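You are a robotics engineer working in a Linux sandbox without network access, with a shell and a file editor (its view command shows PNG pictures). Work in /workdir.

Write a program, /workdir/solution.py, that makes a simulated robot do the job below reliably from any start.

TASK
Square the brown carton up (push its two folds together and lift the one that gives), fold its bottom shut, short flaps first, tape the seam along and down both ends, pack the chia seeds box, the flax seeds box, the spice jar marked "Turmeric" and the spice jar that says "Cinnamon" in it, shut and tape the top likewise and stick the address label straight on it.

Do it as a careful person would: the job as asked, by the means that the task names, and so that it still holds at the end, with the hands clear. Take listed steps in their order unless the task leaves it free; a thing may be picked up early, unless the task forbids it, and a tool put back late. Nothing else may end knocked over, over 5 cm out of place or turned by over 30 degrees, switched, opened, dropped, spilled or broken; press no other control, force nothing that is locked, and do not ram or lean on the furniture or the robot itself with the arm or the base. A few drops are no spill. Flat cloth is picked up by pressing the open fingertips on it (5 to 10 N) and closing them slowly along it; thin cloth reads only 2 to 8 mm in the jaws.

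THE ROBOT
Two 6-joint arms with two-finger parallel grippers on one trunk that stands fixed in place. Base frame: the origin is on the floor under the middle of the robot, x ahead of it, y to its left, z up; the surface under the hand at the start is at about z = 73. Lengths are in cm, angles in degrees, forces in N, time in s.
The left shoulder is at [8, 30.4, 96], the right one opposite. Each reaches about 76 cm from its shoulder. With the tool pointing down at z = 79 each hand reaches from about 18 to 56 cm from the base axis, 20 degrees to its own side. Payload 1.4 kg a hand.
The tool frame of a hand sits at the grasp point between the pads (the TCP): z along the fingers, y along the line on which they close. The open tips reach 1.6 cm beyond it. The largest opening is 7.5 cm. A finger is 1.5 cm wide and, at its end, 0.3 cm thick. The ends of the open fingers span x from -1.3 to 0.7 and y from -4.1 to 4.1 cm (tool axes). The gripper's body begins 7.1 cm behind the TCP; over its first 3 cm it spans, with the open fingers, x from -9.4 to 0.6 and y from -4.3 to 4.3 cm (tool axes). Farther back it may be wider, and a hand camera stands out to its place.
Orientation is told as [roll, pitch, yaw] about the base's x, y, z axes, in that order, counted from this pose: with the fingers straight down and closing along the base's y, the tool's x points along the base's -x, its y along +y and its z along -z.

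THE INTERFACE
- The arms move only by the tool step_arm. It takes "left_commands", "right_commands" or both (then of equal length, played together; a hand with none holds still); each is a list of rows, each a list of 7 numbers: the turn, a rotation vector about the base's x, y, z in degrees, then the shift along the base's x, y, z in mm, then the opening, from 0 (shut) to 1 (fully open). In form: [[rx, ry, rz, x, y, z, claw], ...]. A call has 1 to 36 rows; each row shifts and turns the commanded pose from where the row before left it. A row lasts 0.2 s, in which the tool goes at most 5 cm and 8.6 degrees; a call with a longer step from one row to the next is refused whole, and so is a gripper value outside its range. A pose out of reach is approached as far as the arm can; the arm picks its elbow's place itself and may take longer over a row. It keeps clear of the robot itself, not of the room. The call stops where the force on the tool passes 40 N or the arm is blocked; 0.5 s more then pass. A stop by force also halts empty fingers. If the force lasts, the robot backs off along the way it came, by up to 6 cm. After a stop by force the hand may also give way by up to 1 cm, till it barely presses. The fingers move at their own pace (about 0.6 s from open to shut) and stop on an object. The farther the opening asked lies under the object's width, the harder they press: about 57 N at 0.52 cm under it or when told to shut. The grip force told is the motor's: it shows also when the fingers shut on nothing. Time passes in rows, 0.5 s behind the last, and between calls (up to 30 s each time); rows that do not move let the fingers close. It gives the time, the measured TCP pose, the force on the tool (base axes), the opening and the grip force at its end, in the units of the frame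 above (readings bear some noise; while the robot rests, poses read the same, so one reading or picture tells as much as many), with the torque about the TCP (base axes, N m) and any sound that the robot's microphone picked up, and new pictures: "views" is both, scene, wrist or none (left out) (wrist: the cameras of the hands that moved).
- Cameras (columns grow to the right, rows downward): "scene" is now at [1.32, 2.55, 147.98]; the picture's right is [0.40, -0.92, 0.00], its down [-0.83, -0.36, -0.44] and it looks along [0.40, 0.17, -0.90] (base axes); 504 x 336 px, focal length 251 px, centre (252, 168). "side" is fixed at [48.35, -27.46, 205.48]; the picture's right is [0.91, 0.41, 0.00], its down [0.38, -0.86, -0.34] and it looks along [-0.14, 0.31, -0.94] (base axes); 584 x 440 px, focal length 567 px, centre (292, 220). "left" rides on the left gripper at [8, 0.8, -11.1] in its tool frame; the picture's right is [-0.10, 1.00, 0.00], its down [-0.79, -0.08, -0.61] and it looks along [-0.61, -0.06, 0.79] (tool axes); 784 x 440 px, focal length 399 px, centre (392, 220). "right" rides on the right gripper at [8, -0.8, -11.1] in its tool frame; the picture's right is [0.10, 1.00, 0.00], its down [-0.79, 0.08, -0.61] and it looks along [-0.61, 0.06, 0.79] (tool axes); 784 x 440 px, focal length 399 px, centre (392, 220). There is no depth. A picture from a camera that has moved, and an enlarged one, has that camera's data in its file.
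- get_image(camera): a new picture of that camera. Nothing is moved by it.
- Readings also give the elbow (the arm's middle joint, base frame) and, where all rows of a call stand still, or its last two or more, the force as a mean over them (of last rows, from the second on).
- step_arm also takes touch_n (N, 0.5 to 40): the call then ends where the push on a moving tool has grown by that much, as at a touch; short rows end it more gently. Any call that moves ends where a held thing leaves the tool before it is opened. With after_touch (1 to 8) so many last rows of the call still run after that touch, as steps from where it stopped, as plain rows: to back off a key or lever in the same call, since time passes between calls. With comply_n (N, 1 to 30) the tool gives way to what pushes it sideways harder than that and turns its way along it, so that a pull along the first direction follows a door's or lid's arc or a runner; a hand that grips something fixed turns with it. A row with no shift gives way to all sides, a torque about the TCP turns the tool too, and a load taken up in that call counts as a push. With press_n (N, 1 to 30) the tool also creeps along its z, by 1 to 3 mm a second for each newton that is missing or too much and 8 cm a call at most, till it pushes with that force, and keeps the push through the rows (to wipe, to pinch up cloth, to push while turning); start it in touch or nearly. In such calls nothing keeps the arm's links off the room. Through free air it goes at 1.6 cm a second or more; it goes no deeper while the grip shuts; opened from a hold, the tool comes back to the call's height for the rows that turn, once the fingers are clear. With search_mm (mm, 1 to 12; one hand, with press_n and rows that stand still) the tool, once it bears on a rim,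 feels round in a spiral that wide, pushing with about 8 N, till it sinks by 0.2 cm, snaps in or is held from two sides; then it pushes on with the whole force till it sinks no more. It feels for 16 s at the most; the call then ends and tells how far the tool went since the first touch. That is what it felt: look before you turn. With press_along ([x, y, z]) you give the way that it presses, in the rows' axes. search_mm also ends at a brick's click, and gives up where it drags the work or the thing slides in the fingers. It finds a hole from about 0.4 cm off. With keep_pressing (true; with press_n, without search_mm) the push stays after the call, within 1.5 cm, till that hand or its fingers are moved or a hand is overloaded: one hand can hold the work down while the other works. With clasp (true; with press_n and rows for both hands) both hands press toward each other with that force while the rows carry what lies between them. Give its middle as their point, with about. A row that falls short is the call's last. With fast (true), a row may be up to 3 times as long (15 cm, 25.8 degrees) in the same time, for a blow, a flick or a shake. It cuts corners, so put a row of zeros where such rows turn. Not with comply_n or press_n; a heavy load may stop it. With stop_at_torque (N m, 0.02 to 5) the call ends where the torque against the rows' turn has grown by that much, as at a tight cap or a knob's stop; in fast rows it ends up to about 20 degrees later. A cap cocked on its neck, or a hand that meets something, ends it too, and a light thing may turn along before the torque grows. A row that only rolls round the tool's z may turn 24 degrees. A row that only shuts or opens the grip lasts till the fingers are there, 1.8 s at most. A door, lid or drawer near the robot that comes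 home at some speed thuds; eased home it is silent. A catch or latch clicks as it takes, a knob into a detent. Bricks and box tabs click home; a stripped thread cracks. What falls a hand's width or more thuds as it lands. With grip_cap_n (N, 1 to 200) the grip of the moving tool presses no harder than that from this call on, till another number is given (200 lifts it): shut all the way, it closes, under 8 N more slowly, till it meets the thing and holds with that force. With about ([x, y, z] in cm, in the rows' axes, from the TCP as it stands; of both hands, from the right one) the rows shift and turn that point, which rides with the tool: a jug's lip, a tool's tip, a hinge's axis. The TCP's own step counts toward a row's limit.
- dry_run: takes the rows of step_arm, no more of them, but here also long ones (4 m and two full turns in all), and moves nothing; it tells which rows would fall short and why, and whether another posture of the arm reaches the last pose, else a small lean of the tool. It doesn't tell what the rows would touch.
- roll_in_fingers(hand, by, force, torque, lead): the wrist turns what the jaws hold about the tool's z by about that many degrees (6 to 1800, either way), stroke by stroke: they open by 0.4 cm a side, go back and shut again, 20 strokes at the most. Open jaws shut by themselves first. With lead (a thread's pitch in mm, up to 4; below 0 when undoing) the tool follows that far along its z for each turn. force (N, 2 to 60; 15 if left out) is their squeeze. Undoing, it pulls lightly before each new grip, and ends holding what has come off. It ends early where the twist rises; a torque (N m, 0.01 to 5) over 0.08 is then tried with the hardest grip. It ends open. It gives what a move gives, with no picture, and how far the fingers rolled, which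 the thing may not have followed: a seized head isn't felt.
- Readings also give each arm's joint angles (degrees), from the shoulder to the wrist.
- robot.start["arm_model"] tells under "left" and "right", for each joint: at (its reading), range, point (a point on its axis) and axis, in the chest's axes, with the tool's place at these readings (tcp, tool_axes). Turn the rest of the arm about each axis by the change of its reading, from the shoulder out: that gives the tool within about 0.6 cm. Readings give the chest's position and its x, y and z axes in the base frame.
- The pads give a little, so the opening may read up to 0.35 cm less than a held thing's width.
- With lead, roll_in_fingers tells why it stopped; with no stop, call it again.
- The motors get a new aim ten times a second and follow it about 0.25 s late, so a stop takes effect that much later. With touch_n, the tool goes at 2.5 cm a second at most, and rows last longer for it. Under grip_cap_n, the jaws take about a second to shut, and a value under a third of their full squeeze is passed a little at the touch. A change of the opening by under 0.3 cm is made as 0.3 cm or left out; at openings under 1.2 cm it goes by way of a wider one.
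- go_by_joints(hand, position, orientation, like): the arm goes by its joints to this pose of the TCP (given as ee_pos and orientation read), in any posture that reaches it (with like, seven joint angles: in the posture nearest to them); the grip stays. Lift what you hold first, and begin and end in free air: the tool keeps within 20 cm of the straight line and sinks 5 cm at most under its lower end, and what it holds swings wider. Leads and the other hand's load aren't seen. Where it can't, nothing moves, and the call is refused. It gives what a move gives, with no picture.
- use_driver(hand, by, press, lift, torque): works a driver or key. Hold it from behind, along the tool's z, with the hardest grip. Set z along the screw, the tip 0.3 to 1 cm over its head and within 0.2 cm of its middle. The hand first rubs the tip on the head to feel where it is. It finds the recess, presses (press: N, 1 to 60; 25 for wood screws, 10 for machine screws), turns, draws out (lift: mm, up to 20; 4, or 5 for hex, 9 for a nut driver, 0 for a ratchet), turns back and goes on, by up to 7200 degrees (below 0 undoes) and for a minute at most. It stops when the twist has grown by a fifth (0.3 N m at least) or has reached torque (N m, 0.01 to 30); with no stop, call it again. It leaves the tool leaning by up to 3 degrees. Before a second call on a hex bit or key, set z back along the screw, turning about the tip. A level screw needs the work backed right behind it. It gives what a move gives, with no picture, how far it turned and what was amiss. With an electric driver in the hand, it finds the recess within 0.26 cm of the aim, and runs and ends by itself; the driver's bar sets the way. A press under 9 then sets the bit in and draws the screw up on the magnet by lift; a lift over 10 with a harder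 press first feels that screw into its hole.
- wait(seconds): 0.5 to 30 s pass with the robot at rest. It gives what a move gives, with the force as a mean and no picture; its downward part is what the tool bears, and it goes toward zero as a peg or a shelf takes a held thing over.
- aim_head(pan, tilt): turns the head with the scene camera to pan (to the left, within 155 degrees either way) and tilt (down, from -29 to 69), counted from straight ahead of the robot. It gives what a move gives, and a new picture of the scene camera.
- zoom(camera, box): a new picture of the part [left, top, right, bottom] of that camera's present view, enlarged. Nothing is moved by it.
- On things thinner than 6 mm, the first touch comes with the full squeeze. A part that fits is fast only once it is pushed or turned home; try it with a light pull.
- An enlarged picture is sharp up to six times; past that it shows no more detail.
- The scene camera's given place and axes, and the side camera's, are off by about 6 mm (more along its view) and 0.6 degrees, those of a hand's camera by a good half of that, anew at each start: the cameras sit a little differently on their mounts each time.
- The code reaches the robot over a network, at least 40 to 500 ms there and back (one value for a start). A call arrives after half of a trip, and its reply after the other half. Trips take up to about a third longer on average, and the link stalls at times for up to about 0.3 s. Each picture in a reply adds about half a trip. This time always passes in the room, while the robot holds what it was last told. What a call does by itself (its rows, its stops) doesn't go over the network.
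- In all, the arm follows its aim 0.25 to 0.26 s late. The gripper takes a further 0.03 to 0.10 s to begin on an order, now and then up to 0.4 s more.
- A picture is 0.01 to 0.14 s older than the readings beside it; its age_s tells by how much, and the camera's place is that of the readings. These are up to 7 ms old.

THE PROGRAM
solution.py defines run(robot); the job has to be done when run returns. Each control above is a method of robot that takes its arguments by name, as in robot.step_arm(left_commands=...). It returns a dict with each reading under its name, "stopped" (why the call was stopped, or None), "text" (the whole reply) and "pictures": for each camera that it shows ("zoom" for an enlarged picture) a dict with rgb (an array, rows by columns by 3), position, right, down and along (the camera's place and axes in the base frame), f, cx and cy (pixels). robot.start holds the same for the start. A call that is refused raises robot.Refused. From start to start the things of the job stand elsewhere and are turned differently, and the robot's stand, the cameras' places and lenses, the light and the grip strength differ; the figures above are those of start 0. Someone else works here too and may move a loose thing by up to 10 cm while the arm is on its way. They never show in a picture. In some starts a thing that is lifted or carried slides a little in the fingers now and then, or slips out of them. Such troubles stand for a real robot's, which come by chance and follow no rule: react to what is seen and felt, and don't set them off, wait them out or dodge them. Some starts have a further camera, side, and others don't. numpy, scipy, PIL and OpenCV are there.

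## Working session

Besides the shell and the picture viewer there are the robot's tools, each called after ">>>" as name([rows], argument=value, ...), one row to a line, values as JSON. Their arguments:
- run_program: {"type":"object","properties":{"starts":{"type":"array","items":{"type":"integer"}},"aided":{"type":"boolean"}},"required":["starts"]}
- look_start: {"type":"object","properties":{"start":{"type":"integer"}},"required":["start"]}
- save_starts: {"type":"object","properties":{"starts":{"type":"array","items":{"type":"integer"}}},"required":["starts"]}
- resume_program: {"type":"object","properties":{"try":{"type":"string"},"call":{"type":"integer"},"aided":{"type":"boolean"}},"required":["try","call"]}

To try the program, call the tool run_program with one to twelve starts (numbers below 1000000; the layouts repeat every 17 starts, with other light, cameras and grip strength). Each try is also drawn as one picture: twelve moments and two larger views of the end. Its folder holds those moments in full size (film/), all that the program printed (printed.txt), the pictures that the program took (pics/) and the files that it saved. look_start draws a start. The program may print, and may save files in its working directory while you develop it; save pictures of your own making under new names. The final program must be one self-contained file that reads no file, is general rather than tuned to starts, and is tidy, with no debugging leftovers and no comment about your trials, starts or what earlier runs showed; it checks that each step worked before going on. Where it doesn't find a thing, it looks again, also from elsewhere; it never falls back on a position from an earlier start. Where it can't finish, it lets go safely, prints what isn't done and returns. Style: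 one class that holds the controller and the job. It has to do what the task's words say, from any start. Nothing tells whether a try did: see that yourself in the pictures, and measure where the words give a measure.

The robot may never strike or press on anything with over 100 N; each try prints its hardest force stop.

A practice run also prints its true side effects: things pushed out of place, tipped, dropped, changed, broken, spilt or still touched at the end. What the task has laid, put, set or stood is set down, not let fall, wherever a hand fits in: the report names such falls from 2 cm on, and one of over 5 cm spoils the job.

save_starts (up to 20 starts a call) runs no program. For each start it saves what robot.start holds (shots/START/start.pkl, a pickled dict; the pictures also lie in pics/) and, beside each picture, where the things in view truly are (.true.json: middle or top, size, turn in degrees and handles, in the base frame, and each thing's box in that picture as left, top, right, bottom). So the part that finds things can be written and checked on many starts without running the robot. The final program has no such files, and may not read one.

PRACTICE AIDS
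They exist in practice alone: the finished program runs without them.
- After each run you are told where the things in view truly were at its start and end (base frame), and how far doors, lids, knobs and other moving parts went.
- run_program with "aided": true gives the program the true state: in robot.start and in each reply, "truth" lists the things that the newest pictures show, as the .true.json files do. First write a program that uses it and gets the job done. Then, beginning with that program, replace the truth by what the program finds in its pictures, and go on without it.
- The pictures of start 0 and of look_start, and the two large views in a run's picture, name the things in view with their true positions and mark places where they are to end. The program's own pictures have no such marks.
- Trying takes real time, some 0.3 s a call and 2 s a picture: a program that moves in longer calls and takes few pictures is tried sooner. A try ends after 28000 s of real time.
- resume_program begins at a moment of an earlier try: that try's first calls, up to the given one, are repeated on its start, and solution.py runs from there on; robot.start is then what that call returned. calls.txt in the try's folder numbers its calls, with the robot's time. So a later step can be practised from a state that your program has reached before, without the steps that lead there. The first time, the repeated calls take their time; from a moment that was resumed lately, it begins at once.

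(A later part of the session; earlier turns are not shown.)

>>> resume_program(try="027_start3", call=88, aided=true)

```text
start 3: the program crashed; ended at 201 s after 17 calls; force stops 0; side effects: none; picture: runs/028_start3/film.png
truly, at the start (base frame, cm): brown carton middle [47.2, -14.4, 73.2], turned -86.0 degrees; chia seeds box middle [43.1, 16.8, 77.2], turned -76.0 degrees; brown carton inside top [43.0, -14.6, 79.8], turned -86.0 degrees; flax seeds box middle [45.0, 6.3, 77.2], turned -85.0 degrees; spice jar middle [34.7, 15.1, 77.0], turned -70.0 degrees; spice jar middle [36.6, 4.7, 77.0], turned -88.0 degrees; address label middle [53.9, 13.5, 81.0], turned -80.0 degrees; lid middle [34.7, 15.1, 79.9], turned -70.0 degrees; lid middle [36.6, 4.7, 79.9], turned -88.0 degrees; brown carton left bottom flap middle [39.3, -12.3, 73.8], turned to 0.0 degrees (shut 90.0, open 0.0); brown carton front bottom flap middle [39.1, -14.9, 73.2], turned to 0.0 degrees (shut 90.0, open 0.0); parcel parts tray middle [47.9, 12.4, 73.4], turned -80.0 degrees; brown carton left wall middle [47.1, -11.9, 73.8], turned to 2.0 degrees (shut 90.0, open 0.0); brown carton back bottom flap middle [39.9, -27.8, 74.0], turned to 0.0 degrees (shut 90.0, open 0.0); label feeder middle [57.7, 14.1, 77.2], turned -80.0 degrees; brown carton back wall middle [48.0, -27.3, 74.0], turned to 178.0 degrees (shut 90.0, open 0.0)
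truly, at the end (base frame, cm): brown carton middle [35.1, -13.7, 84.4], turned -67.0 degrees; chia seeds box middle [43.1, 16.8, 77.2], turned -76.0 degrees; brown carton inside top [41.3, -11.1, 88.6], turned -67.0 degrees; flax seeds box middle [45.0, 6.4, 77.2], turned -83.0 degrees; spice jar middle [34.7, 15.1, 77.0], turned -70.0 degrees; spice jar middle [36.6, 4.7, 77.0], turned -88.0 degrees; address label middle [53.9, 13.5, 81.0], turned -80.0 degrees; brown carton right bottom flap middle [45.4, -22.1, 92.1], turned to -0.0 degrees (shut 90.0, open 0.0); brown carton right wall middle [45.4, -22.1, 84.4], turned to 66.6 degrees (shut 90.0, open 0.0); brown carton left bottom flap middle [38.3, -5.2, 92.1], turned to 0.4 degrees (shut 90.0, open 0.0); brown carton left wall middle [38.3, -5.2, 84.4], turned to 66.6 degrees (shut 90.0, open 0.0); lid middle [36.6, 4.7, 79.9], turned -88.0 degrees; brown carton back bottom flap middle [48.5, -13.6, 92.5], turned to 0.0 degrees (shut 90.0, open 0.0); brown carton right top flap middle [45.4, -22.1, 76.7], turned to -0.0 degrees (shut 90.0, open 0.0); brown carton left top flap middle [38.3, -5.2, 76.7], turned to 0.0 degrees (shut 90.0, open 0.0); brown carton back wall middle [48.5, -13.6, 84.4], turned to 113.4 degrees (shut 90.0, open 0.0)
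truly, parts that move: brown carton left bottom flap turns from 90 (shut) to 0 (open) degrees: 0 at the start, 0 to 0.4 on the way, 0.4 at the end; brown carton front bottom flap turns from 90 (shut) to 0 (open) degrees: 0 at the start, 0 to 0 on the way, -0 at the end; brown carton left wall turns from 90 (shut) to 0 (open) degrees: 2 at the start, 2 to 89.8 on the way, 66.6 at the end; brown carton back bottom flap turns from 90 (shut) to 0 (open) degrees: 0 at the start, 0 to 0 on the way, 0 at the end; brown carton back wall turns from 90 (shut) to 0 (open) degrees: 178 at the start, 90.3 to 178 on the way, 113.4 at the end; brown carton right bottom flap turns from 90 (shut) to 0 (open) degrees: -0 at the start, -0 to -0 on the way, -0 at the end; brown carton right wall turns from 90 (shut) to 0 (open) degrees: 89.8 at the start, 63.5 to 89.8 on the way, 66.6 at the end; brown carton right top flap turns from 90 (shut) to 0 (open) degrees: -0 at the start, -0 to -0 on the way, -0 at the end
12 [42.83 -4.75 91.99] [ 44.76 -22.74  91.32] [ 0.1  1.  -0.9] [-0.6 -0.8 -0.5] [([36.6, -13.8, 84.2], -72.0, 67)]
back [34.01 -5.79 92.02] [ 35.83 -23.48  91.89] [ 0.2  1.7 -1.2] [ 1.5 -1.5 -1.1] [([28.0, -14.0, 84.3], -72.0, 66)]
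80 [34.65 -6.41 91.13] [ 35.8  -23.59  89.53] [0.  1.4 1.8] [ 0.5 -1.1  0.4] [([28.3, -13.7, 83.7], -71.0, 70)]
90 [36.67 -5.88 90.24] [ 38.67 -23.09  89.8 ] [-1.1  0.7 -0.4] [-1.6 -0.4 -0.9] [([29.6, -14.1, 84.4], -67.0, 80)]
100 [39.31 -5.52 89.93] [ 41.55 -22.74  89.5 ] [-0.9  1.4 -0.8] [-1.9 -0.7 -0.3] [([32.1, -13.9, 84.3], -66.0, 82)]
108 [41.51 -5.25 89.48] [ 43.71 -22.53  88.96] [-2.1  1.8  0.4] [-1.2 -0.7  0.3] [([33.8, -13.8, 84.6], -66.0, 87)]
114 [43.05 -5.03 88.8 ] [ 45.2  -22.2   88.66] [-3.5  2.3 -0.9] [-1.5 -0.5 -0.5] [([35.1, -13.6, 84.5], -66.0, 90)]
free [42.89 -1.79 87.58] [ 45.93 -25.19  88.23] [ 0.2 -0.1 -1.2] [-0.9  0.6  0.1] [([35.1, -13.7, 84.4], -67.0, 90)]
       C=[35.1, -13.7, 84.4] yaw -67.0 tilt 90 backB=0 backW=113 leftB=0 leftT=0 leftW=67 rightB=-0 rightT=-0 rightW=67
Traceback (most recent call last):
  File "solution.py", line 183, in run
    b.path(two([P+5*Z],8,0),hold=1); b.snap(P); b.call('get_image',camera='side'); b.save()
    ~~~~~~^^^^^^^^^^^^^^^^^^^^^^^^^
  File "solution.py", line 117, in path
    trace[h]+=[cur[h]]*hold; rd=[s.toread(h,*t) for t in [first[h]]+trace[h]]
                                 ~~~~~~~~^^^^^^
  File "solution.py", line 81, in toread
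    if m<0: raise Exception(f'unreachable {h} {p} z={R[:,2]} x={R[:,0]} {q}')
            ^^^^^^^^^^^^^^^^^^^^^^^^^^^^^^^^^^^^^^^^^^^^^^^^^^^^^^^^^^^^^^^^^
Exception: unreachable right [ 46.39 -31.86  94.31] z=[ 0.07  0.63 -0.77] x=[-0.98  0.17  0.05] [-15.59  50.73  49.68  90.93  53.24  -9.7 ]
```

View /workdir/runs/028_start3/film.png

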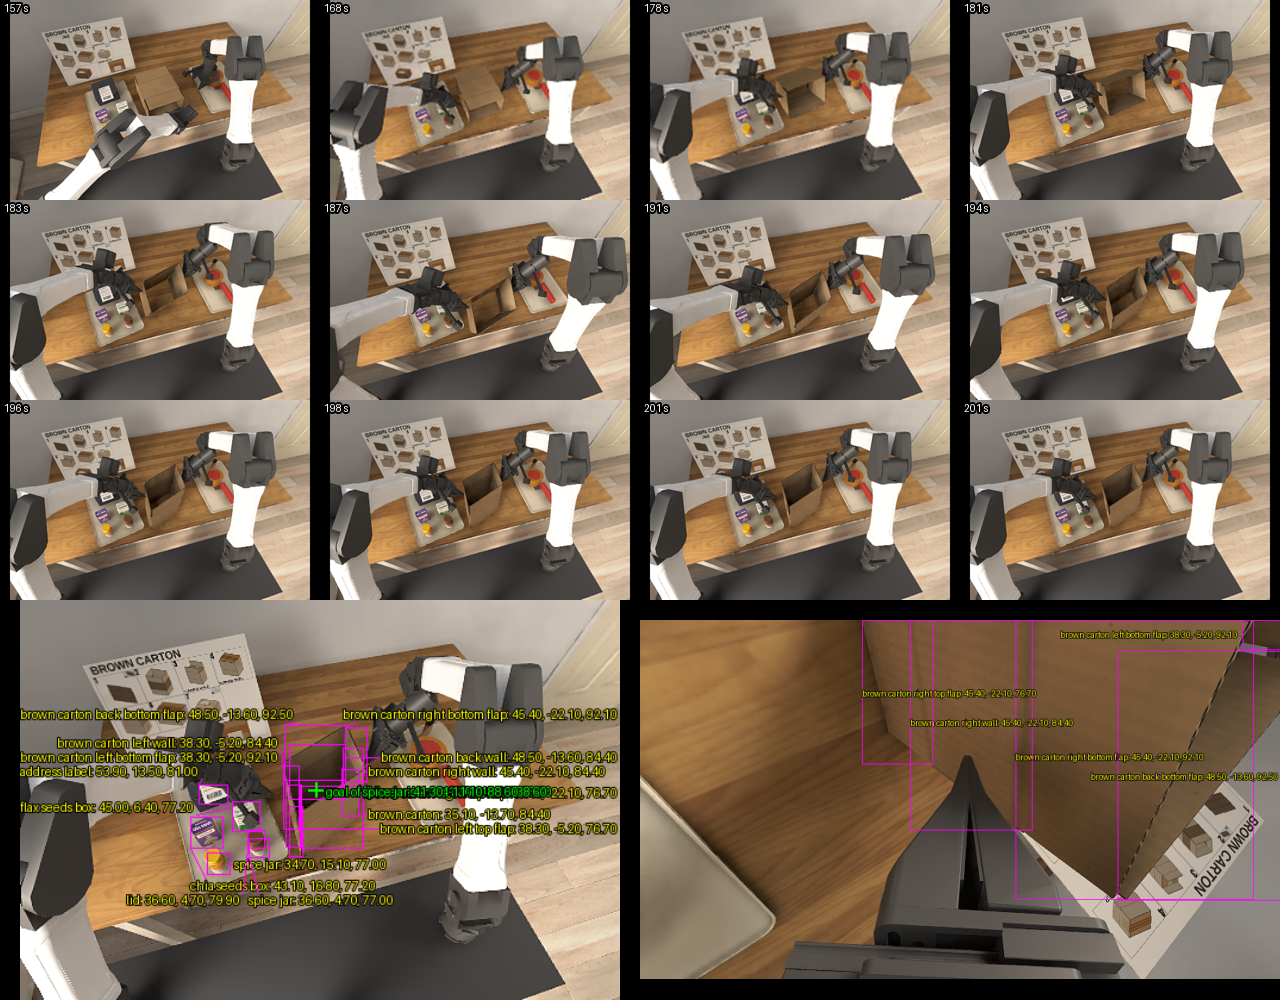

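```bash
cd /workdir
cat >> lib.py <<'E'
def near(b,h,pts,R,margin=4):
    """the orientation nearest to R in which the fingertip reaches all points"""
    rng=np.random.default_rng(0); rv=rng.normal(size=(1500,3)); rv*=(np.linspace(0,45,1500)/np.linalg.norm(rv,axis=1))[:,None]
    for v in rv:
        Q=Ro.from_rotvec(v,degrees=True).as_matrix()@R
        if all(b.joints(h,P-1.6*Q[:,2],Q)[1]>margin and ik(h,P-1.6*Q[:,2],Q)[1]>margin for P in pts):
            if np.any(v): print('  near',h,v)
            return Q
    raise Exception(f'no pose {h} {pts}')
def tipof(b,h): return b.pose(h)[0]+1.6*b.pose(h)[1][:,2]
def walls(b,tag=''):
    b.call('get_image',camera='scene'); print(f'[{b.n}]',tag,tipof(b,'left'),tipof(b,'right'),b.force('left'),b.force('right')); b.carton()
E
cat > exp/e14.py <<'E'
def run(robot):
    b=Bot(robot); b.tr=[]
    c=np.array([47.3,-13.3,73]); ya=math.radians(-83); e=np.array([math.cos(ya),math.sin(ya),0]); n=np.cross(Z,e)
    tip=lambda h: tipof(b,h)
    R={h:b.cmd[h][1] for h in ('left','right')}
    at=lambda h,T,F=(0,0,0):(T-1.6*R[h][:,2],R[h],np.array(F,float))
    S=tip('left')
    b.path({'left':[at('left',S+.2*Z),at('left',S-4*n+3*Z),at('left',S-6*n+16*Z)],'right':[at('right',tip('right')+k*Z) for k in (0,5,12)]},step=2,grip={'right':0})
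    sg={'left':-1,'right':1}; H=list(sg)
    for h in H: R[h]=frame(-sg[h]*.62*e-.78*Z+.15*n,x=-n)@rot(Z,15*sg[h])
    A=c-3.5*n+6.85*Z; d=.5; F=6
    def two(pts,gap,F): return {h:[at(h,P+sg[h]*((9.33+gap)*e+d*rot(e,-t)@Z),-sg[h]*F*e) for P,t in pts] for h in H}
    b.path(two([(A+10*Z-9*n,0),(A+10*Z,0),(A,0)],2,0),hold=1)
    b.path(two([(A,0)],.25,0),step=.7); b.path(two([(A,0)],.25,F),hold=2); walls(b,'axle')
    arm=lambda t: rot(e,-t)@(-15.15*n+6.85*Z)
    e=-Y; n=X
    P0=np.array([44,-14,73.])
    b.path(two([(A+.5*Z,0),(P0+arm(0)+.5*Z,0)],.25,F),step=1.5,hold=1); walls(b,'back')
    b.path(two([(P0+arm(t)-.3*Z,t) for t in range(0,51,10)],.25,F),step=1,hold=1); walls(b,'50')
    P1=np.array([32,-14,73.])
    b.path(two([(P0+arm(50)+1.5*Z,50),(P1+arm(50)+1.5*Z,50)],.25,F),step=1.5,hold=1); walls(b,'carried')
    b.path(two([(P1+arm(t)-.3*Z,t) for t in range(50,91,10)],.25,F),step=1,hold=1); walls(b,'90')
    P=P1+arm(90)
    b.path(two([(P,90)],.25,0),hold=1); b.path(two([(P,90)],2.5,0),hold=1); walls(b,'free'); b.save()
E
./mk exp/e14.py 025_start3 73
```

```text
(no output)
```

>>> resume_program(try="025_start3", call=73, aided=true)

```text
start 3: the program ran to its end; ended at 191 s after 16 calls; force stops 0; side effects: none; picture: runs/029_start3/film.png
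truly, at the start (base frame, cm): brown carton middle [47.2, -14.4, 73.2], turned -86.0 degrees; chia seeds box middle [43.1, 16.8, 77.2], turned -76.0 degrees; brown carton inside top [43.0, -14.6, 79.8], turned -86.0 degrees; flax seeds box middle [45.0, 6.3, 77.2], turned -85.0 degrees; spice jar middle [34.7, 15.1, 77.0], turned -70.0 degrees; spice jar middle [36.6, 4.7, 77.0], turned -88.0 degrees; address label middle [53.9, 13.5, 81.0], turned -80.0 degrees; lid middle [34.7, 15.1, 79.9], turned -70.0 degrees; lid middle [36.6, 4.7, 79.9], turned -88.0 degrees; brown carton left bottom flap middle [39.3, -12.3, 73.8], turned to 0.0 degrees (shut 90.0, open 0.0); brown carton front bottom flap middle [39.1, -14.9, 73.2], turned to 0.0 degrees (shut 90.0, open 0.0); parcel parts tray middle [47.9, 12.4, 73.4], turned -80.0 degrees; brown carton left wall middle [47.1, -11.9, 73.8], turned to 2.0 degrees (shut 90.0, open 0.0); brown carton back bottom flap middle [39.9, -27.8, 74.0], turned to 0.0 degrees (shut 90.0, open 0.0); label feeder middle [57.7, 14.1, 77.2], turned -80.0 degrees; brown carton back wall middle [48.0, -27.3, 74.0], turned to 178.0 degrees (shut 90.0, open 0.0)
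truly, at the end (base frame, cm): brown carton middle [30.9, -14.2, 84.4], turned -87.0 degrees; chia seeds box middle [43.1, 16.8, 77.2], turned -76.0 degrees; brown carton inside top [37.6, -13.8, 88.6], turned -87.0 degrees; flax seeds box middle [45.0, 6.4, 77.2], turned -83.0 degrees; spice jar middle [34.7, 15.1, 77.0], turned -70.0 degrees; spice jar middle [36.6, 4.7, 77.0], turned -88.0 degrees; address label middle [53.9, 13.5, 81.0], turned -80.0 degrees; brown carton right bottom flap middle [38.1, -23.2, 92.1], turned to -0.0 degrees (shut 90.0, open 0.0); brown carton left bottom flap middle [37.1, -4.8, 92.1], turned to 0.4 degrees (shut 90.0, open 0.0); brown carton left wall middle [37.1, -4.8, 84.4], turned to 88.0 degrees (shut 90.0, open 0.0); brown carton right wall middle [38.2, -23.2, 84.4], turned to 88.0 degrees (shut 90.0, open 0.0); lid middle [36.6, 4.7, 79.9], turned -88.0 degrees; brown carton left top flap middle [37.1, -4.8, 76.7], turned to 0.0 degrees (shut 90.0, open 0.0); brown carton right top flap middle [38.1, -23.2, 76.7], turned to -0.0 degrees (shut 90.0, open 0.0); brown carton back bottom flap middle [44.3, -13.8, 92.5], turned to 0.0 degrees (shut 90.0, open 0.0); brown carton back wall middle [44.3, -13.8, 84.4], turned to 92.0 degrees (shut 90.0, open 0.0)
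truly, parts that move: brown carton left bottom flap turns from 90 (shut) to 0 (open) degrees: 0 at the start, 0 to 0.4 on the way, 0.4 at the end; brown carton front bottom flap turns from 90 (shut) to 0 (open) degrees: 0 at the start, 0 to 0 on the way, 0 at the end; brown carton left wall turns from 90 (shut) to 0 (open) degrees: 2 at the start, 2 to 89.8 on the way, 88 at the end; brown carton back bottom flap turns from 90 (shut) to 0 (open) degrees: 0 at the start, 0 to 0 on the way, 0 at the end; brown carton back wall turns from 90 (shut) to 0 (open) degrees: 178 at the start, 90.3 to 178 on the way, 92 at the end; brown carton right bottom flap turns from 90 (shut) to 0 (open) degrees: -0 at the start, -0 to -0 on the way, -0 at the end; brown carton right wall turns from 90 (shut) to 0 (open) degrees: 89.8 at the start, 87.6 to 89.8 on the way, 88 at the end; brown carton right top flap turns from 90 (shut) to 0 (open) degrees: -0 at the start, -0 to -0 on the way, -0 at the end
[78] axle [42.79 -4.38 79.75] [ 44.92 -23.13  80.27] [-2.2  6.4  0.7] [-3.1 -4.6 -0.4]
       C=[47.3, -13.3, 73.2] yaw -84.0 tilt 0 backB=0 backW=92 leftB=0 leftT=0 leftW=88 rightB=-0 rightT=-0 rightW=88
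[80] back [29.39 -4.15 79.84] [ 28.76 -23.32  80.75] [ 1.2  5.1 -0.6] [ 1.6 -6.7 -1.2]
       C=[32.7, -14.2, 73.4] yaw -93.0 tilt 2 backB=0 backW=92 leftB=0 leftT=0 leftW=88 rightB=-0 rightT=-0 rightW=88
[82] 50 [38.74 -4.7  88.59] [ 40.   -23.39  89.08] [-1.8  4.6 -0.5] [-2.2 -3.7  1. ]
       C=[36.5, -14.1, 81.1] yaw -86.0 tilt 45 backB=0 backW=92 leftB=0 leftT=0 leftW=88 rightB=-0 rightT=-0 rightW=88
[84] carried [27.13 -4.41 89.97] [ 28.23 -23.11  90.89] [ 1.6  3.5 -0.3] [ 1.  -3.8  0.2]
       C=[20.0, -14.2, 86.2] yaw -87.0 tilt 90 backB=0 backW=92 frontB=0 leftB=0 leftT=0 leftW=88 rightB=-0 rightT=-0 rightW=88
[86] 90 [38.07 -4.46 88.  ] [ 39.32 -23.14  88.75] [-2.6  6.2  0.6] [-2.  -5.8  3.4]
       C=[31.0, -14.2, 84.4] yaw -87.0 tilt 90 backB=0 backW=92 frontB=0 leftB=0 leftT=0 leftW=88 rightB=-0 rightW=88
[89] free [38.36 -2.11 87.93] [ 39.28 -25.64  88.2 ] [ 1.3 -1.2  0.4] [-1.6  1.1  0.1]
       C=[30.9, -14.2, 84.4] yaw -87.0 tilt 90 backB=0 backW=92 leftB=0 leftT=0 leftW=88 rightB=-0 rightT=-0 rightW=88
```

```bash
cd /workdir
cat > exp/e16.py <<'E'
def run(robot):
    b=Bot(robot); b.tr=[]
    c=np.array([37.6,-14,89.2]); ya=math.radians(-87); e=np.array([math.cos(ya),math.sin(ya),0]); n=np.cross(Z,e)
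    tip=lambda h: tipof(b,h)
    R={h:b.cmd[h][1] for h in ('left','right')}
    at=lambda h,T,F=(0,0,0):(T-1.6*R[h][:,2],R[h],np.array(F,float))
    sg={'left':-1,'right':1}; H=list(sg); S=lambda a:math.sin(math.radians(a)); C=lambda a:math.cos(math.radians(a))
    def arc(out,half,a,r=4.6,dz=0): return c+dz*Z+out*half+r*(-S(a)*out+C(a)*Z)+.7*(C(a)*out+S(a)*Z)
    sh=lambda h,a: arc(sg[h]*e,9,a,dz=-.35)
    for h in H: R[h]=near(b,h,[sh(h,a) for a in (-20,0,90,135)]+[c+sg[h]*5*e+9*Z],frame(-sg[h]*S(35)*e-C(35)*Z+.15*n,x=sg[h]*e))
    b.path({h:[at(h,sh(h,-25))] for h in H},hold=1)
    for seg in ((0,15,30,45),(60,75,90),(105,120,133)):
        b.path({h:[at(h,sh(h,a)) for a in seg] for h in H},step=1,hold=1); walls(b,seg[-1])
    b.call('wait',seconds=7); b.snap(c)
    b.path({h:[at(h,sh(h,a)) for a in (120,105,90,75)]+[at(h,c+sg[h]*5*e+9*Z)] for h in H},step=1.5,hold=1); walls(b,'short free')
    lo=lambda h,a: arc(sg[h]*n,6.5,a,r=4.2)+sg[h]*1.8*e
    for h in H: R[h]=near(b,h,[lo(h,a) for a in (-25,0,90)]+[lo(h,-25)+5*Z],frame(-sg[h]*S(50)*e-C(50)*Z+.15*n,x=sg[h]*e))
    b.path({h:[at(h,lo(h,-25)+5*Z),at(h,lo(h,-25))] for h in H},hold=1)
    for seg in ((0,15,30,45),(60,75,95)):
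        b.path({h:[at(h,lo(h,a)) for a in seg] for h in H},step=1,hold=1); walls(b,seg[-1])
    b.call('wait',seconds=7); b.snap(c)
    b.path({h:[at(h,lo(h,a)) for a in (75,60,45,30)]+[at(h,lo(h,30)+4*Z+sg[h]*6*e)] for h in H},step=1.5,hold=1); walls(b,'long free'); b.snap(c); b.save()
E
./mk exp/e16.py 029_start3 89
```

```text
(no output)
```

>>> resume_program(try="029_start3", call=89, aided=true)

```text
start 3: the program ran to its end; ended at 236 s after 22 calls; force stops 0; side effects: none; picture: runs/030_start3/film.png
truly, at the start (base frame, cm): brown carton middle [47.2, -14.4, 73.2], turned -86.0 degrees; chia seeds box middle [43.1, 16.8, 77.2], turned -76.0 degrees; brown carton inside top [43.0, -14.6, 79.8], turned -86.0 degrees; flax seeds box middle [45.0, 6.3, 77.2], turned -85.0 degrees; spice jar middle [34.7, 15.1, 77.0], turned -70.0 degrees; spice jar middle [36.6, 4.7, 77.0], turned -88.0 degrees; address label middle [53.9, 13.5, 81.0], turned -80.0 degrees; lid middle [34.7, 15.1, 79.9], turned -70.0 degrees; lid middle [36.6, 4.7, 79.9], turned -88.0 degrees; brown carton left bottom flap middle [39.3, -12.3, 73.8], turned to 0.0 degrees (shut 90.0, open 0.0); brown carton front bottom flap middle [39.1, -14.9, 73.2], turned to 0.0 degrees (shut 90.0, open 0.0); parcel parts tray middle [47.9, 12.4, 73.4], turned -80.0 degrees; brown carton left wall middle [47.1, -11.9, 73.8], turned to 2.0 degrees (shut 90.0, open 0.0); brown carton back bottom flap middle [39.9, -27.8, 74.0], turned to 0.0 degrees (shut 90.0, open 0.0); label feeder middle [57.7, 14.1, 77.2], turned -80.0 degrees; brown carton back wall middle [48.0, -27.3, 74.0], turned to 178.0 degrees (shut 90.0, open 0.0)
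truly, at the end (base frame, cm): brown carton middle [28.2, -18.1, 84.4], turned -110.0 degrees; chia seeds box middle [43.1, 16.8, 77.2], turned -76.0 degrees; brown carton inside top [34.4, -20.4, 88.6], turned -110.0 degrees; flax seeds box middle [45.0, 6.4, 77.2], turned -83.0 degrees; spice jar middle [34.7, 15.1, 77.0], turned -70.0 degrees; spice jar middle [36.6, 4.7, 77.0], turned -88.0 degrees; address label middle [53.9, 13.5, 81.0], turned -80.0 degrees; brown carton back bottom flap middle [40.6, -22.7, 92.5], turned to 1.5 degrees (shut 90.0, open 0.0); brown carton left bottom flap middle [37.6, -12.0, 92.1], turned to 3.1 degrees (shut 90.0, open 0.0); brown carton right bottom flap middle [32.1, -26.7, 91.0], turned to 48.0 degrees (shut 90.0, open 0.0); brown carton back wall middle [40.7, -22.7, 84.4], turned to 89.8 degrees (shut 90.0, open 0.0); brown carton front bottom flap middle [28.1, -18.1, 92.5], turned to -1.4 degrees (shut 90.0, open 0.0); brown carton left wall middle [37.7, -11.8, 84.4], turned to 90.2 degrees (shut 90.0, open 0.0); brown carton right wall middle [31.3, -29.0, 84.4], turned to 90.2 degrees (shut 90.0, open 0.0); lid middle [36.6, 4.7, 79.9], turned -88.0 degrees; brown carton back top flap middle [40.7, -22.7, 76.3], turned to -0.1 degrees (shut 90.0, open 0.0)
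truly, parts that move: brown carton left bottom flap turns from 90 (shut) to 0 (open) degrees: 0 at the start, 0 to 16 on the way, 3.1 at the end; brown carton front bottom flap turns from 90 (shut) to 0 (open) degrees: 0 at the start, -7.3 to 0 on the way, -1.4 at the end; brown carton left wall turns from 90 (shut) to 0 (open) degrees: 2 at the start, 2 to 99.5 on the way, 90.2 at the end; brown carton back bottom flap turns from 90 (shut) to 0 (open) degrees: 0 at the start, -2.4 to 2.4 on the way, 1.5 at the end; brown carton back wall turns from 90 (shut) to 0 (open) degrees: 178 at the start, 80.5 to 178 on the way, 89.8 at the end; brown carton right bottom flap turns from 90 (shut) to 0 (open) degrees: -0 at the start, -0 to 64.1 on the way, 48 at the end; brown carton right wall turns from 90 (shut) to 0 (open) degrees: 89.8 at the start, 85.7 to 97.2 on the way, 90.2 at the end; brown carton right top flap turns from 90 (shut) to 0 (open) degrees: -0 at the start, -0 to -0 on the way, -0 at the end
[92] 45 [37.83 -5.1  92.04] [ 38.59 -22.13  92.51] [-0.1  5.3 -0.1] [ 1.1 -5.6  2.1]
       C=[30.9, -14.1, 84.4] yaw -87.0 tilt 90 backB=0 backW=92 frontB=0 leftB=13 leftT=0 leftW=88 rightB=18 rightW=88
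[94] 90 [38.19 -5.54 89.48] [ 38.94 -20.45  90.44] [0.6 9.2 4.1] [-0.9 -6.4  6.1]
       C=[30.9, -14.9, 84.4] yaw -85.0 tilt 90 backB=-2 backW=94 frontB=0 leftB=16 leftT=0 leftW=86 rightB=64 rightW=86
[96] 133 [37.81 -8.42 86.98] [ 38.17 -19.16  86.57] [-0.6  1.2  1.1] [-0.2 -1.2  1.3]
       C=[31.1, -21.6, 84.4] yaw -77.0 tilt 90 backB=-2 backT=1 backW=93 frontB=0 leftB=4 leftT=0 leftW=87 rightB=60 rightW=87
[101] short free [37.47 -8.71 97.62] [ 37.82 -18.85  97.97] [-3.5  2.2 -3.2] [-0.5 -0.7 -0.4]
       C=[31.1, -21.6, 84.4] yaw -77.0 tilt 90 backB=-2 backW=93 frontB=0 leftB=4 leftT=0 leftW=87 rightB=48 rightW=87
[104] 45 [ 31.26 -12.07  91.87] [ 44.37 -15.86  94.11] [-3.6  2.4  0.1] [ 4.9 -1.1  2.1]
       C=[29.3, -20.9, 84.4] yaw -97.0 tilt 90 backB=2 backT=1 backW=83 frontB=-4 leftB=3 leftT=0 leftW=97 rightB=48 rightW=97
[106] 95 [ 32.46 -12.22  89.33] [ 45.46 -15.93  94.18] [-4.9  1.5  2.2] [ 5.  -3.8  9.8]
       C=[30.1, -21.1, 84.4] yaw -99.0 tilt 90 backB=2 backW=81 frontB=-7 frontT=-1 leftB=3 leftT=0 leftW=99 rightB=48
[110] long free [32.31 -6.6  97.15] [ 42.85 -21.5   97.33] [ 0.1 -1.2  0.6] [-2.2  0.4 -0.3]
       C=[28.2, -18.1, 84.4] yaw -110.0 tilt 90 backB=2 backT=-0 backW=90 frontB=-1 leftB=3 leftW=90 rightB=48 rightW=90
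```

```bash
cd /workdir; ./last zoom 3 .8
```

```text
runs/030_start3
```

View /workdir/view/a.png

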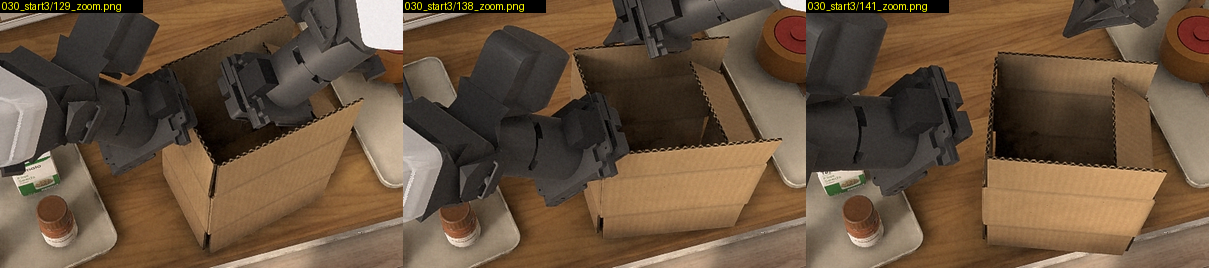

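```bash
cd /workdir; python3 - <<'E'
s=open('exp/e16.py').read()
s=s.replace("r=4.6,dz=0","r=5.3,dz=0").replace("r=4.2","r=5.0")
s=s.replace("""    for seg in ((0,15,30,45),(60,75,90),(105,120,133)):
        b.path({h:[at(h,sh(h,a)) for a in seg] for h in H},step=1,hold=1); walls(b,seg[-1])
    b.call('wait',seconds=7); b.snap(c)
    b.path({h:[at(h,sh(h,a)) for a in (120,105,90,75)]""","""    nf=lambda out,a,F: -F*min(1,a/20)*(C(a)*out+S(a)*Z)
    for seg in ((0,10,20),(30,45),(60,75),(90,),(105,)):
        b.path({h:[at(h,sh(h,a),nf(sg[h]*e,a,4.5)) for a in seg] for h in H},step=1,hold=1); walls(b,seg[-1])
    b.call('wait',seconds=7); b.snap(c)
    b.path({h:[at(h,sh(h,a)) for a in (90,75)]""")
s=s.replace("""    for seg in ((0,15,30,45),(60,75,95)):
        b.path({h:[at(h,lo(h,a)) for a in seg]""","""    for seg in ((0,10,20),(30,45),(60,75),(90,),(100,)):
        b.path({h:[at(h,lo(h,a),nf(sg[h]*n,a,6)) for a in seg]""").replace("sg[h]*1.8*e","sg[h]*1.0*e")
open('exp/e16.py','w').write(s)
s=open('lib.py').read()
s=s.replace("if t['name'].startswith('brown') and 'inside' not in t['name']))","if t['name'].startswith('brown') and 'inside' not in t['name'] and ('now' not in t or abs(t['now'])>1.5) and not t['name'].endswith(('back wall','left wall'))))")
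s=s.replace("print('      ',' '.join((t['name'][13:]","print(' ',' '.join((t['name'][13:]").replace("print(f'[{b.n}]',tag,tipof(b,'left'),tipof(b,'right'),b.force('left'),b.force('right'))","print(f'[{b.n}]',tag,*[str(np.round(v,1)).replace('  ',' ') for v in (tipof(b,'left'),tipof(b,'right'),b.force('left'),b.force('right'))],end='')")
open('lib.py','w').write(s)
E
./mk exp/e16.py 029_start3 89
```

```text
(no output)
```

>>> resume_program(try="029_start3", call=89, aided=true)

```text
start 3: the program ran to its end; ended at 244 s after 32 calls; force stops 0; side effects: none; picture: runs/031_start3/film.png
truly, at the start (base frame, cm): brown carton middle [47.2, -14.4, 73.2], turned -86.0 degrees; chia seeds box middle [43.1, 16.8, 77.2], turned -76.0 degrees; brown carton inside top [43.0, -14.6, 79.8], turned -86.0 degrees; flax seeds box middle [45.0, 6.3, 77.2], turned -85.0 degrees; spice jar middle [34.7, 15.1, 77.0], turned -70.0 degrees; spice jar middle [36.6, 4.7, 77.0], turned -88.0 degrees; address label middle [53.9, 13.5, 81.0], turned -80.0 degrees; lid middle [34.7, 15.1, 79.9], turned -70.0 degrees; lid middle [36.6, 4.7, 79.9], turned -88.0 degrees; brown carton left bottom flap middle [39.3, -12.3, 73.8], turned to 0.0 degrees (shut 90.0, open 0.0); brown carton front bottom flap middle [39.1, -14.9, 73.2], turned to 0.0 degrees (shut 90.0, open 0.0); parcel parts tray middle [47.9, 12.4, 73.4], turned -80.0 degrees; brown carton left wall middle [47.1, -11.9, 73.8], turned to 2.0 degrees (shut 90.0, open 0.0); brown carton back bottom flap middle [39.9, -27.8, 74.0], turned to 0.0 degrees (shut 90.0, open 0.0); label feeder middle [57.7, 14.1, 77.2], turned -80.0 degrees; brown carton back wall middle [48.0, -27.3, 74.0], turned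 to 178.0 degrees (shut 90.0, open 0.0)
truly, at the end (base frame, cm): brown carton middle [33.0, -9.6, 84.4], turned -132.0 degrees; chia seeds box middle [43.1, 16.8, 77.2], turned -76.0 degrees; brown carton inside top [37.9, -14.1, 88.6], turned -132.0 degrees; flax seeds box middle [45.0, 6.4, 77.2], turned -83.0 degrees; spice jar middle [34.7, 15.1, 77.0], turned -70.0 degrees; spice jar middle [36.6, 4.7, 77.0], turned -88.0 degrees; address label middle [53.9, 13.5, 81.0], turned -80.0 degrees; brown carton front bottom flap middle [33.0, -9.6, 92.5], turned to 1.4 degrees (shut 90.0, open 0.0); brown carton back bottom flap middle [42.6, -18.6, 92.5], turned to 1.4 degrees (shut 90.0, open 0.0); brown carton right bottom flap middle [33.6, -18.8, 90.4], turned to 62.0 degrees (shut 90.0, open 0.0); brown carton left bottom flap middle [42.0, -9.5, 90.3], turned to 64.5 degrees (shut 90.0, open 0.0); brown carton back wall middle [42.7, -18.7, 84.4], turned to 90.8 degrees (shut 90.0, open 0.0); brown carton right wall middle [31.6, -20.9, 84.4], turned to 89.2 degrees (shut 90.0, open 0.0); brown carton left wall middle [44.0, -7.4, 84.4], turned to 89.2 degrees (shut 90.0, open 0.0); lid middle [36.6, 4.7, 79.9], turned -88.0 degrees; brown carton front top flap middle [33.0, -9.6, 76.3], turned to 0.6 degrees (shut 90.0, open 0.0)
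truly, parts that move: brown carton left bottom flap turns from 90 (shut) to 0 (open) degrees: 0 at the start, 0 to 109.6 on the way, 64.5 at the end; brown carton front bottom flap turns from 90 (shut) to 0 (open) degrees: 0 at the start, 0 to 6.6 on the way, 1.4 at the end; brown carton left wall turns from 90 (shut) to 0 (open) degrees: 2 at the start, 2 to 90.1 on the way, 89.2 at the end; brown carton back bottom flap turns from 90 (shut) to 0 (open) degrees: 0 at the start, 0 to 6.9 on the way, 1.4 at the end; brown carton back wall turns from 90 (shut) to 0 (open) degrees: 178 at the start, 89.9 to 178 on the way, 90.8 at the end; brown carton right bottom flap turns from 90 (shut) to 0 (open) degrees: -0 at the start, -0 to 105.5 on the way, 62 at the end; brown carton right wall turns from 90 (shut) to 0 (open) degrees: 88 at the start, 87.7 to 90.1 on the way, 89.2 at the end; brown carton left top flap turns from 90 (shut) to 0 (open) degrees: 0 at the start, 0 to 0 on the way, 0 at the end
[92] 20 [37.4 -6. 94. ] [ 37.9 -21.5 94. ] [0.2 4.1 0.3] [-1.3 -4.4 0.7]  C=[30.9, -14.0, 84.4] yaw -87.0 tilt 90 leftB=17 rightB=19 rightW=88
[94] 45 [37.1 -7.6 92.6] [ 37.9 -19.6 92.9] [-1.2 6.5 0.8] [ 0.3 -3.4 1.5]  C=[30.9, -14.0, 84.4] yaw -87.0 tilt 90 leftB=39 rightB=40 rightW=88
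[96] 75 [37.1 -9.1 90.7] [ 37.8 -18.1 90.9] [-1.1 2.8 4.9] [ 1.1 -2.6 4.7]  C=[30.9, -14.0, 84.4] yaw -87.0 tilt 90 leftB=69 rightB=68 rightW=88
[98] 90 [37.1 -9.4 89.1] [ 37.9 -17.8 89.6] [0.1 1.5 4.8] [ 0.7 -0.5 4. ]  C=[30.9, -14.0, 84.4] yaw -87.0 tilt 90 leftB=92 rightB=86 rightW=88
[100] 105 [37.2 -9.6 87.8] [ 37.7 -17.9 88.1] [ 0.8 -0.5 4.5] [1.8 0.6 3.5]  C=[30.9, -14.0, 84.4] yaw -87.0 tilt 90 leftB=108 rightB=105 rightW=88
[105] short free [37.2 -9. 97.8] [ 37.8 -18.9 97.9] [ 3.8 -3.3 0.7] [-0.5 -0.4 -0.3]  C=[30.9, -14.0, 84.4] yaw -86.0 tilt 90 leftB=65 rightB=62 rightW=88
[108] 20 [ 31.5 -12.7 94. ] [ 43.8 -15.3 94.2] [-8.2 1.7 2.9] [ 8. -2.4 3.8]  C=[30.6, -13.3, 84.4] yaw -97.0 tilt 90 backB=7 frontB=6 leftB=65 rightB=62 rightW=90
[110] 45 [ 31.5 -12.7 92.4] [ 44. -15.5 94.2] [-10.2  2.  6.2] [ 8.8 -0.4 5.9]  C=[30.7, -13.2, 84.4] yaw -99.0 tilt 90 backB=7 frontB=6 leftB=65 rightB=62 rightW=90
[112] 75 [ 32.4 -12.9 91.9] [ 45.1 -15.7 94.2] [-10.4  4.4 12.9] [ 9.2 -3.7 8.6]  C=[31.8, -13.4, 84.3] yaw -99.0 tilt 90 backB=7 backT=10 frontB=7 frontT=-8 leftB=65 rightB=62 rightW=90
[114] 90 [ 32.6 -12.5 89.3] [ 45.7 -15.8 94.2] [-7.6 2.4 11.5] [ 7.3 -4.2 11.9]  C=[32.4, -12.9, 84.4] yaw -102.0 tilt 90 backB=7 frontB=6 frontT=-5 leftB=65 rightB=63 rightW=90
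[116] 100 [ 32.8 -12.6 89.3] [ 46.1 -15.8 94.1] [-6.4 3.9 13. ] [ 4.1 -3.2 13.7]  C=[32.7, -12.9, 84.4] yaw -102.0 tilt 90 backB=7 frontB=6 frontT=-7 leftB=65 rightB=63 rightW=90
[120] long free [32.7 -7.3 97.8] [ 42.5 -20.7 97.8] [-0.2 0.4 0.9] [-0.5 0.9 -0.4]  C=[33.0, -9.6, 84.4] yaw -132.0 tilt 90 leftB=64 rightB=62 rightW=89
```

```bash
cd /workdir; ./last zoom 3 .8
```

```text
runs/031_start3
```

View /workdir/view/a.png

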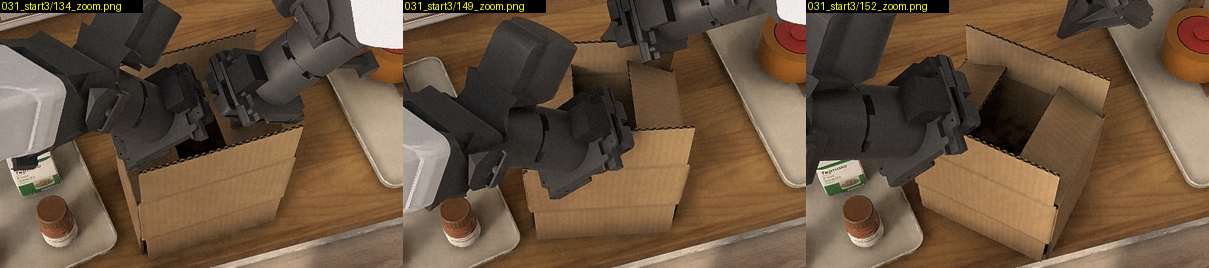

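```bash
cd /workdir
python3 - <<'E'
s=open('exp/e16.py').read()
s=s.replace("((0,10,20),(30,45),(60,75),(90,),(105,))","((0,10,20,30,45,60,75,90,105),(120,),(135,))").replace("for a in (90,75)]","for a in (120,105,90,75)]")
open('exp/e16.py','w').write(s)
E
./mk exp/e16.py 029_start3 89
```

```text
(no output)
```

>>> resume_program(try="029_start3", call=89, aided=true)

```text
start 3: the program ran to its end; ended at 243 s after 28 calls; force stops 0; side effects: none; picture: runs/032_start3/film.png
truly, at the start (base frame, cm): brown carton middle [47.2, -14.4, 73.2], turned -86.0 degrees; chia seeds box middle [43.1, 16.8, 77.2], turned -76.0 degrees; brown carton inside top [43.0, -14.6, 79.8], turned -86.0 degrees; flax seeds box middle [45.0, 6.3, 77.2], turned -85.0 degrees; spice jar middle [34.7, 15.1, 77.0], turned -70.0 degrees; spice jar middle [36.6, 4.7, 77.0], turned -88.0 degrees; address label middle [53.9, 13.5, 81.0], turned -80.0 degrees; lid middle [34.7, 15.1, 79.9], turned -70.0 degrees; lid middle [36.6, 4.7, 79.9], turned -88.0 degrees; brown carton left bottom flap middle [39.3, -12.3, 73.8], turned to 0.0 degrees (shut 90.0, open 0.0); brown carton front bottom flap middle [39.1, -14.9, 73.2], turned to 0.0 degrees (shut 90.0, open 0.0); parcel parts tray middle [47.9, 12.4, 73.4], turned -80.0 degrees; brown carton left wall middle [47.1, -11.9, 73.8], turned to 2.0 degrees (shut 90.0, open 0.0); brown carton back bottom flap middle [39.9, -27.8, 74.0], turned to 0.0 degrees (shut 90.0, open 0.0); label feeder middle [57.7, 14.1, 77.2], turned -80.0 degrees; brown carton back wall middle [48.0, -27.3, 74.0], turned to 178.0 degrees (shut 90.0, open 0.0)
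truly, at the end (base frame, cm): brown carton middle [32.5, -12.2, 84.4], turned -106.0 degrees; chia seeds box middle [43.1, 16.8, 77.2], turned -76.0 degrees; brown carton inside top [38.9, -14.0, 88.6], turned -106.0 degrees; flax seeds box middle [45.0, 6.4, 77.2], turned -83.0 degrees; spice jar middle [34.7, 15.1, 77.0], turned -70.0 degrees; spice jar middle [36.6, 4.7, 77.0], turned -88.0 degrees; address label middle [53.9, 13.5, 81.0], turned -80.0 degrees; brown carton front bottom flap middle [32.8, -12.3, 92.5], turned to 5.9 degrees (shut 90.0, open 0.0); brown carton back bottom flap middle [43.6, -15.3, 92.0], turned to 33.7 degrees (shut 90.0, open 0.0); brown carton right bottom flap middle [37.4, -19.6, 89.1], turned to 84.5 degrees (shut 90.0, open 0.0); brown carton left bottom flap middle [40.6, -8.3, 89.0], turned to 86.3 degrees (shut 90.0, open 0.0); brown carton right wall middle [36.5, -22.8, 84.4], turned to 90.2 degrees (shut 90.0, open 0.0); brown carton back wall middle [45.4, -15.8, 84.4], turned to 89.8 degrees (shut 90.0, open 0.0); brown carton left wall middle [41.5, -5.2, 84.4], turned to 90.2 degrees (shut 90.0, open 0.0); lid middle [36.6, 4.7, 79.9], turned -88.0 degrees; brown carton right top flap middle [36.5, -22.8, 76.7], turned to -0.0 degrees (shut 90.0, open 0.0)
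truly, parts that move: brown carton left bottom flap turns from 90 (shut) to 0 (open) degrees: 0 at the start, 0 to 143.9 on the way, 86.3 at the end; brown carton front bottom flap turns from 90 (shut) to 0 (open) degrees: 0 at the start, -0.6 to 17.9 on the way, 5.9 at the end; brown carton left wall turns from 90 (shut) to 0 (open) degrees: 2 at the start, 2 to 92 on the way, 90.2 at the end; brown carton back bottom flap turns from 90 (shut) to 0 (open) degrees: 0 at the start, 0 to 60.2 on the way, 33.7 at the end; brown carton back wall turns from 90 (shut) to 0 (open) degrees: 178 at the start, 88 to 178 on the way, 89.8 at the end; brown carton right bottom flap turns from 90 (shut) to 0 (open) degrees: -0 at the start, -0 to 141 on the way, 84.5 at the end; brown carton right wall turns from 90 (shut) to 0 (open) degrees: 88 at the start, 88 to 92 on the way, 90.2 at the end; brown carton left top flap turns from 90 (shut) to 0 (open) degrees: 0 at the start, 0 to 0 on the way, 0 at the end
[92] 105 [37.3 -9.5 87.7] [ 37.7 -17.8 88.2] [ 0.9 -1.3 3.1] [-0.7 0.5 3.4]  C=[30.9, -14.1, 84.4] yaw -86.0 tilt 90 leftB=110 rightB=103 rightW=88
[94] 120 [37. -9. 86.1] [ 37.8 -18.3 86.6] [ 1. -1.2 2.4] [-0.4 1.8 2.3]  C=[30.9, -14.1, 84.4] yaw -86.0 tilt 90 leftB=130 rightB=122 rightW=88
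[96] 135 [36.9 -8.3 84.9] [ 37.7 -19.2 85.3] [-0.8 -1.1 3.1] [0.3 2.1 2.5]  C=[30.9, -14.1, 84.4] yaw -86.0 tilt 90 leftB=144 rightB=141 rightW=88
[101] short free [37.2 -8.9 97.6] [ 37.8 -18.8 98. ] [-2.5 2.6 -1.9] [-0.7 0.2 0. ]  C=[30.9, -14.1, 84.4] yaw -86.0 tilt 90 leftB=86 rightB=85 rightW=88
[104] 20 [ 32.3 -12.7 94. ] [ 42.7 -15.  93.8] [-5.8 2.5 1.2] [ 3.1 -1.  1.9]  C=[30.9, -13.3, 84.4] yaw -98.0 tilt 90 backB=20 frontB=12 leftB=86 rightB=85 rightW=92
[106] 45 [ 32.6 -12.9 93.1] [ 42.4 -15.1 93.6] [-7.1 2.4 4.6] [7.2 0.3 4.1]  C=[31.1, -13.4, 84.4] yaw -98.0 tilt 90 backB=25 backT=2 frontB=18 leftB=86 rightB=85 rightW=92
[108] 75 [ 32.2 -12.5 89.5] [ 42.4 -15.1 92.5] [-7.2 0.5 5.7] [4.6 0.2 6. ]  C=[31.8, -13.3, 84.4] yaw -98.0 tilt 90 backB=40 frontB=12 frontT=-3 leftB=87 rightB=85 rightW=91
[110] 90 [ 32.5 -13.  89.4] [ 42.7 -15.1 91.9] [-6.8 1.6 9.5] [ 3.3 -1.  7.1]  C=[32.3, -13.4, 84.4] yaw -98.0 tilt 90 backB=48 backT=12 frontB=11 frontT=-6 leftB=88 rightB=85 rightW=91
[112] 100 [ 32.8 -13.2 89.4] [ 42.8 -15.1 91.2] [-4.6 2.2 12.9] [ 2. -0.9 7.6]  C=[32.6, -13.6, 84.3] yaw -98.0 tilt 91 backB=59 backT=15 frontB=10 frontT=-8 leftB=88 rightB=86 rightW=92
[116] long free [32.8 -7.3 97.8] [ 42.6 -20.6 97.9] [ 0.5 -0.6 0. ] [-1.6 -0.1 -0.4]  C=[32.5, -12.2, 84.4] yaw -106.0 tilt 90 backB=34 frontB=6 leftB=86 rightB=84 rightW=90
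```

```bash
cd /workdir; ./last zoom 3 .8
```

```text
runs/032_start3
```

View /workdir/view/a.png

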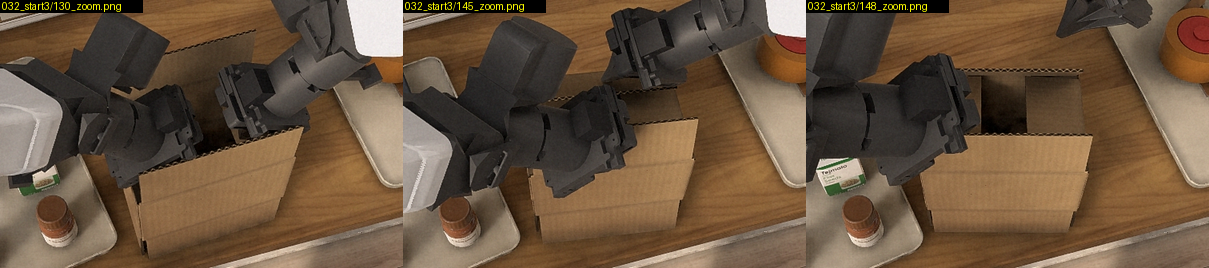

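```bash
cd /workdir
cat > exp/e17.py <<'E'
def run(robot):
    b=Bot(robot); b.tr=[]
    c=np.array([37.6,-13.7,89.2]); ya=math.radians(-86); e=np.array([math.cos(ya),math.sin(ya),0]); n=np.cross(Z,e)
    R={h:b.cmd[h][1] for h in ('left','right')}
    at=lambda h,T,F=(0,0,0):(T-1.6*R[h][:,2],R[h],np.array(F,float))
    sg={'left':-1,'right':1}; H=list(sg); S=lambda a:math.sin(math.radians(a)); C=lambda a:math.cos(math.radians(a))
    def arc(out,half,a,r=5.3,dz=0): return c+dz*Z+out*half+r*(-S(a)*out+C(a)*Z)+.7*(C(a)*out+S(a)*Z)
    nf=lambda out,a,F: -F*min(1,a/20)*(C(a)*out+S(a)*Z)
    lo=lambda h,a: arc(sg[h]*n,6.5,a,r=5.2)+sg[h]*max(0,a-50)/25*e
    for h in H: R[h]=near(b,h,[lo(h,a) for a in (-25,0,90)]+[lo(h,-25)+5*Z],frame(-sg[h]*S(53)*e-C(53)*Z+(.35 if h=='left' else .05)*n,x=sg[h]*e))
    b.path({h:[at(h,lo(h,-25)+5*Z+sg[h]*2*e),at(h,lo(h,-25))] for h in H},hold=1)
    for seg in ((0,10,20),(30,),(45,),(60,),(75,),(90,),(100,)):
        b.path({h:[at(h,lo(h,a),nf(sg[h]*n,a,8)) for a in seg] for h in H},step=1,hold=1); walls(b,seg[-1])
    b.call('wait',seconds=7); b.snap(c)
    b.path({h:[at(h,lo(h,90))]+[at(h,lo(h,90)+5*Z+sg[h]*(2*n+2*e)),at(h,lo(h,90)+7*Z+sg[h]*6*e)] for h in H},step=1.5,hold=1); walls(b,'long free'); b.snap(c); b.save()
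E
./mk exp/e17.py 032_start3 101
```

```text
(no output)
```

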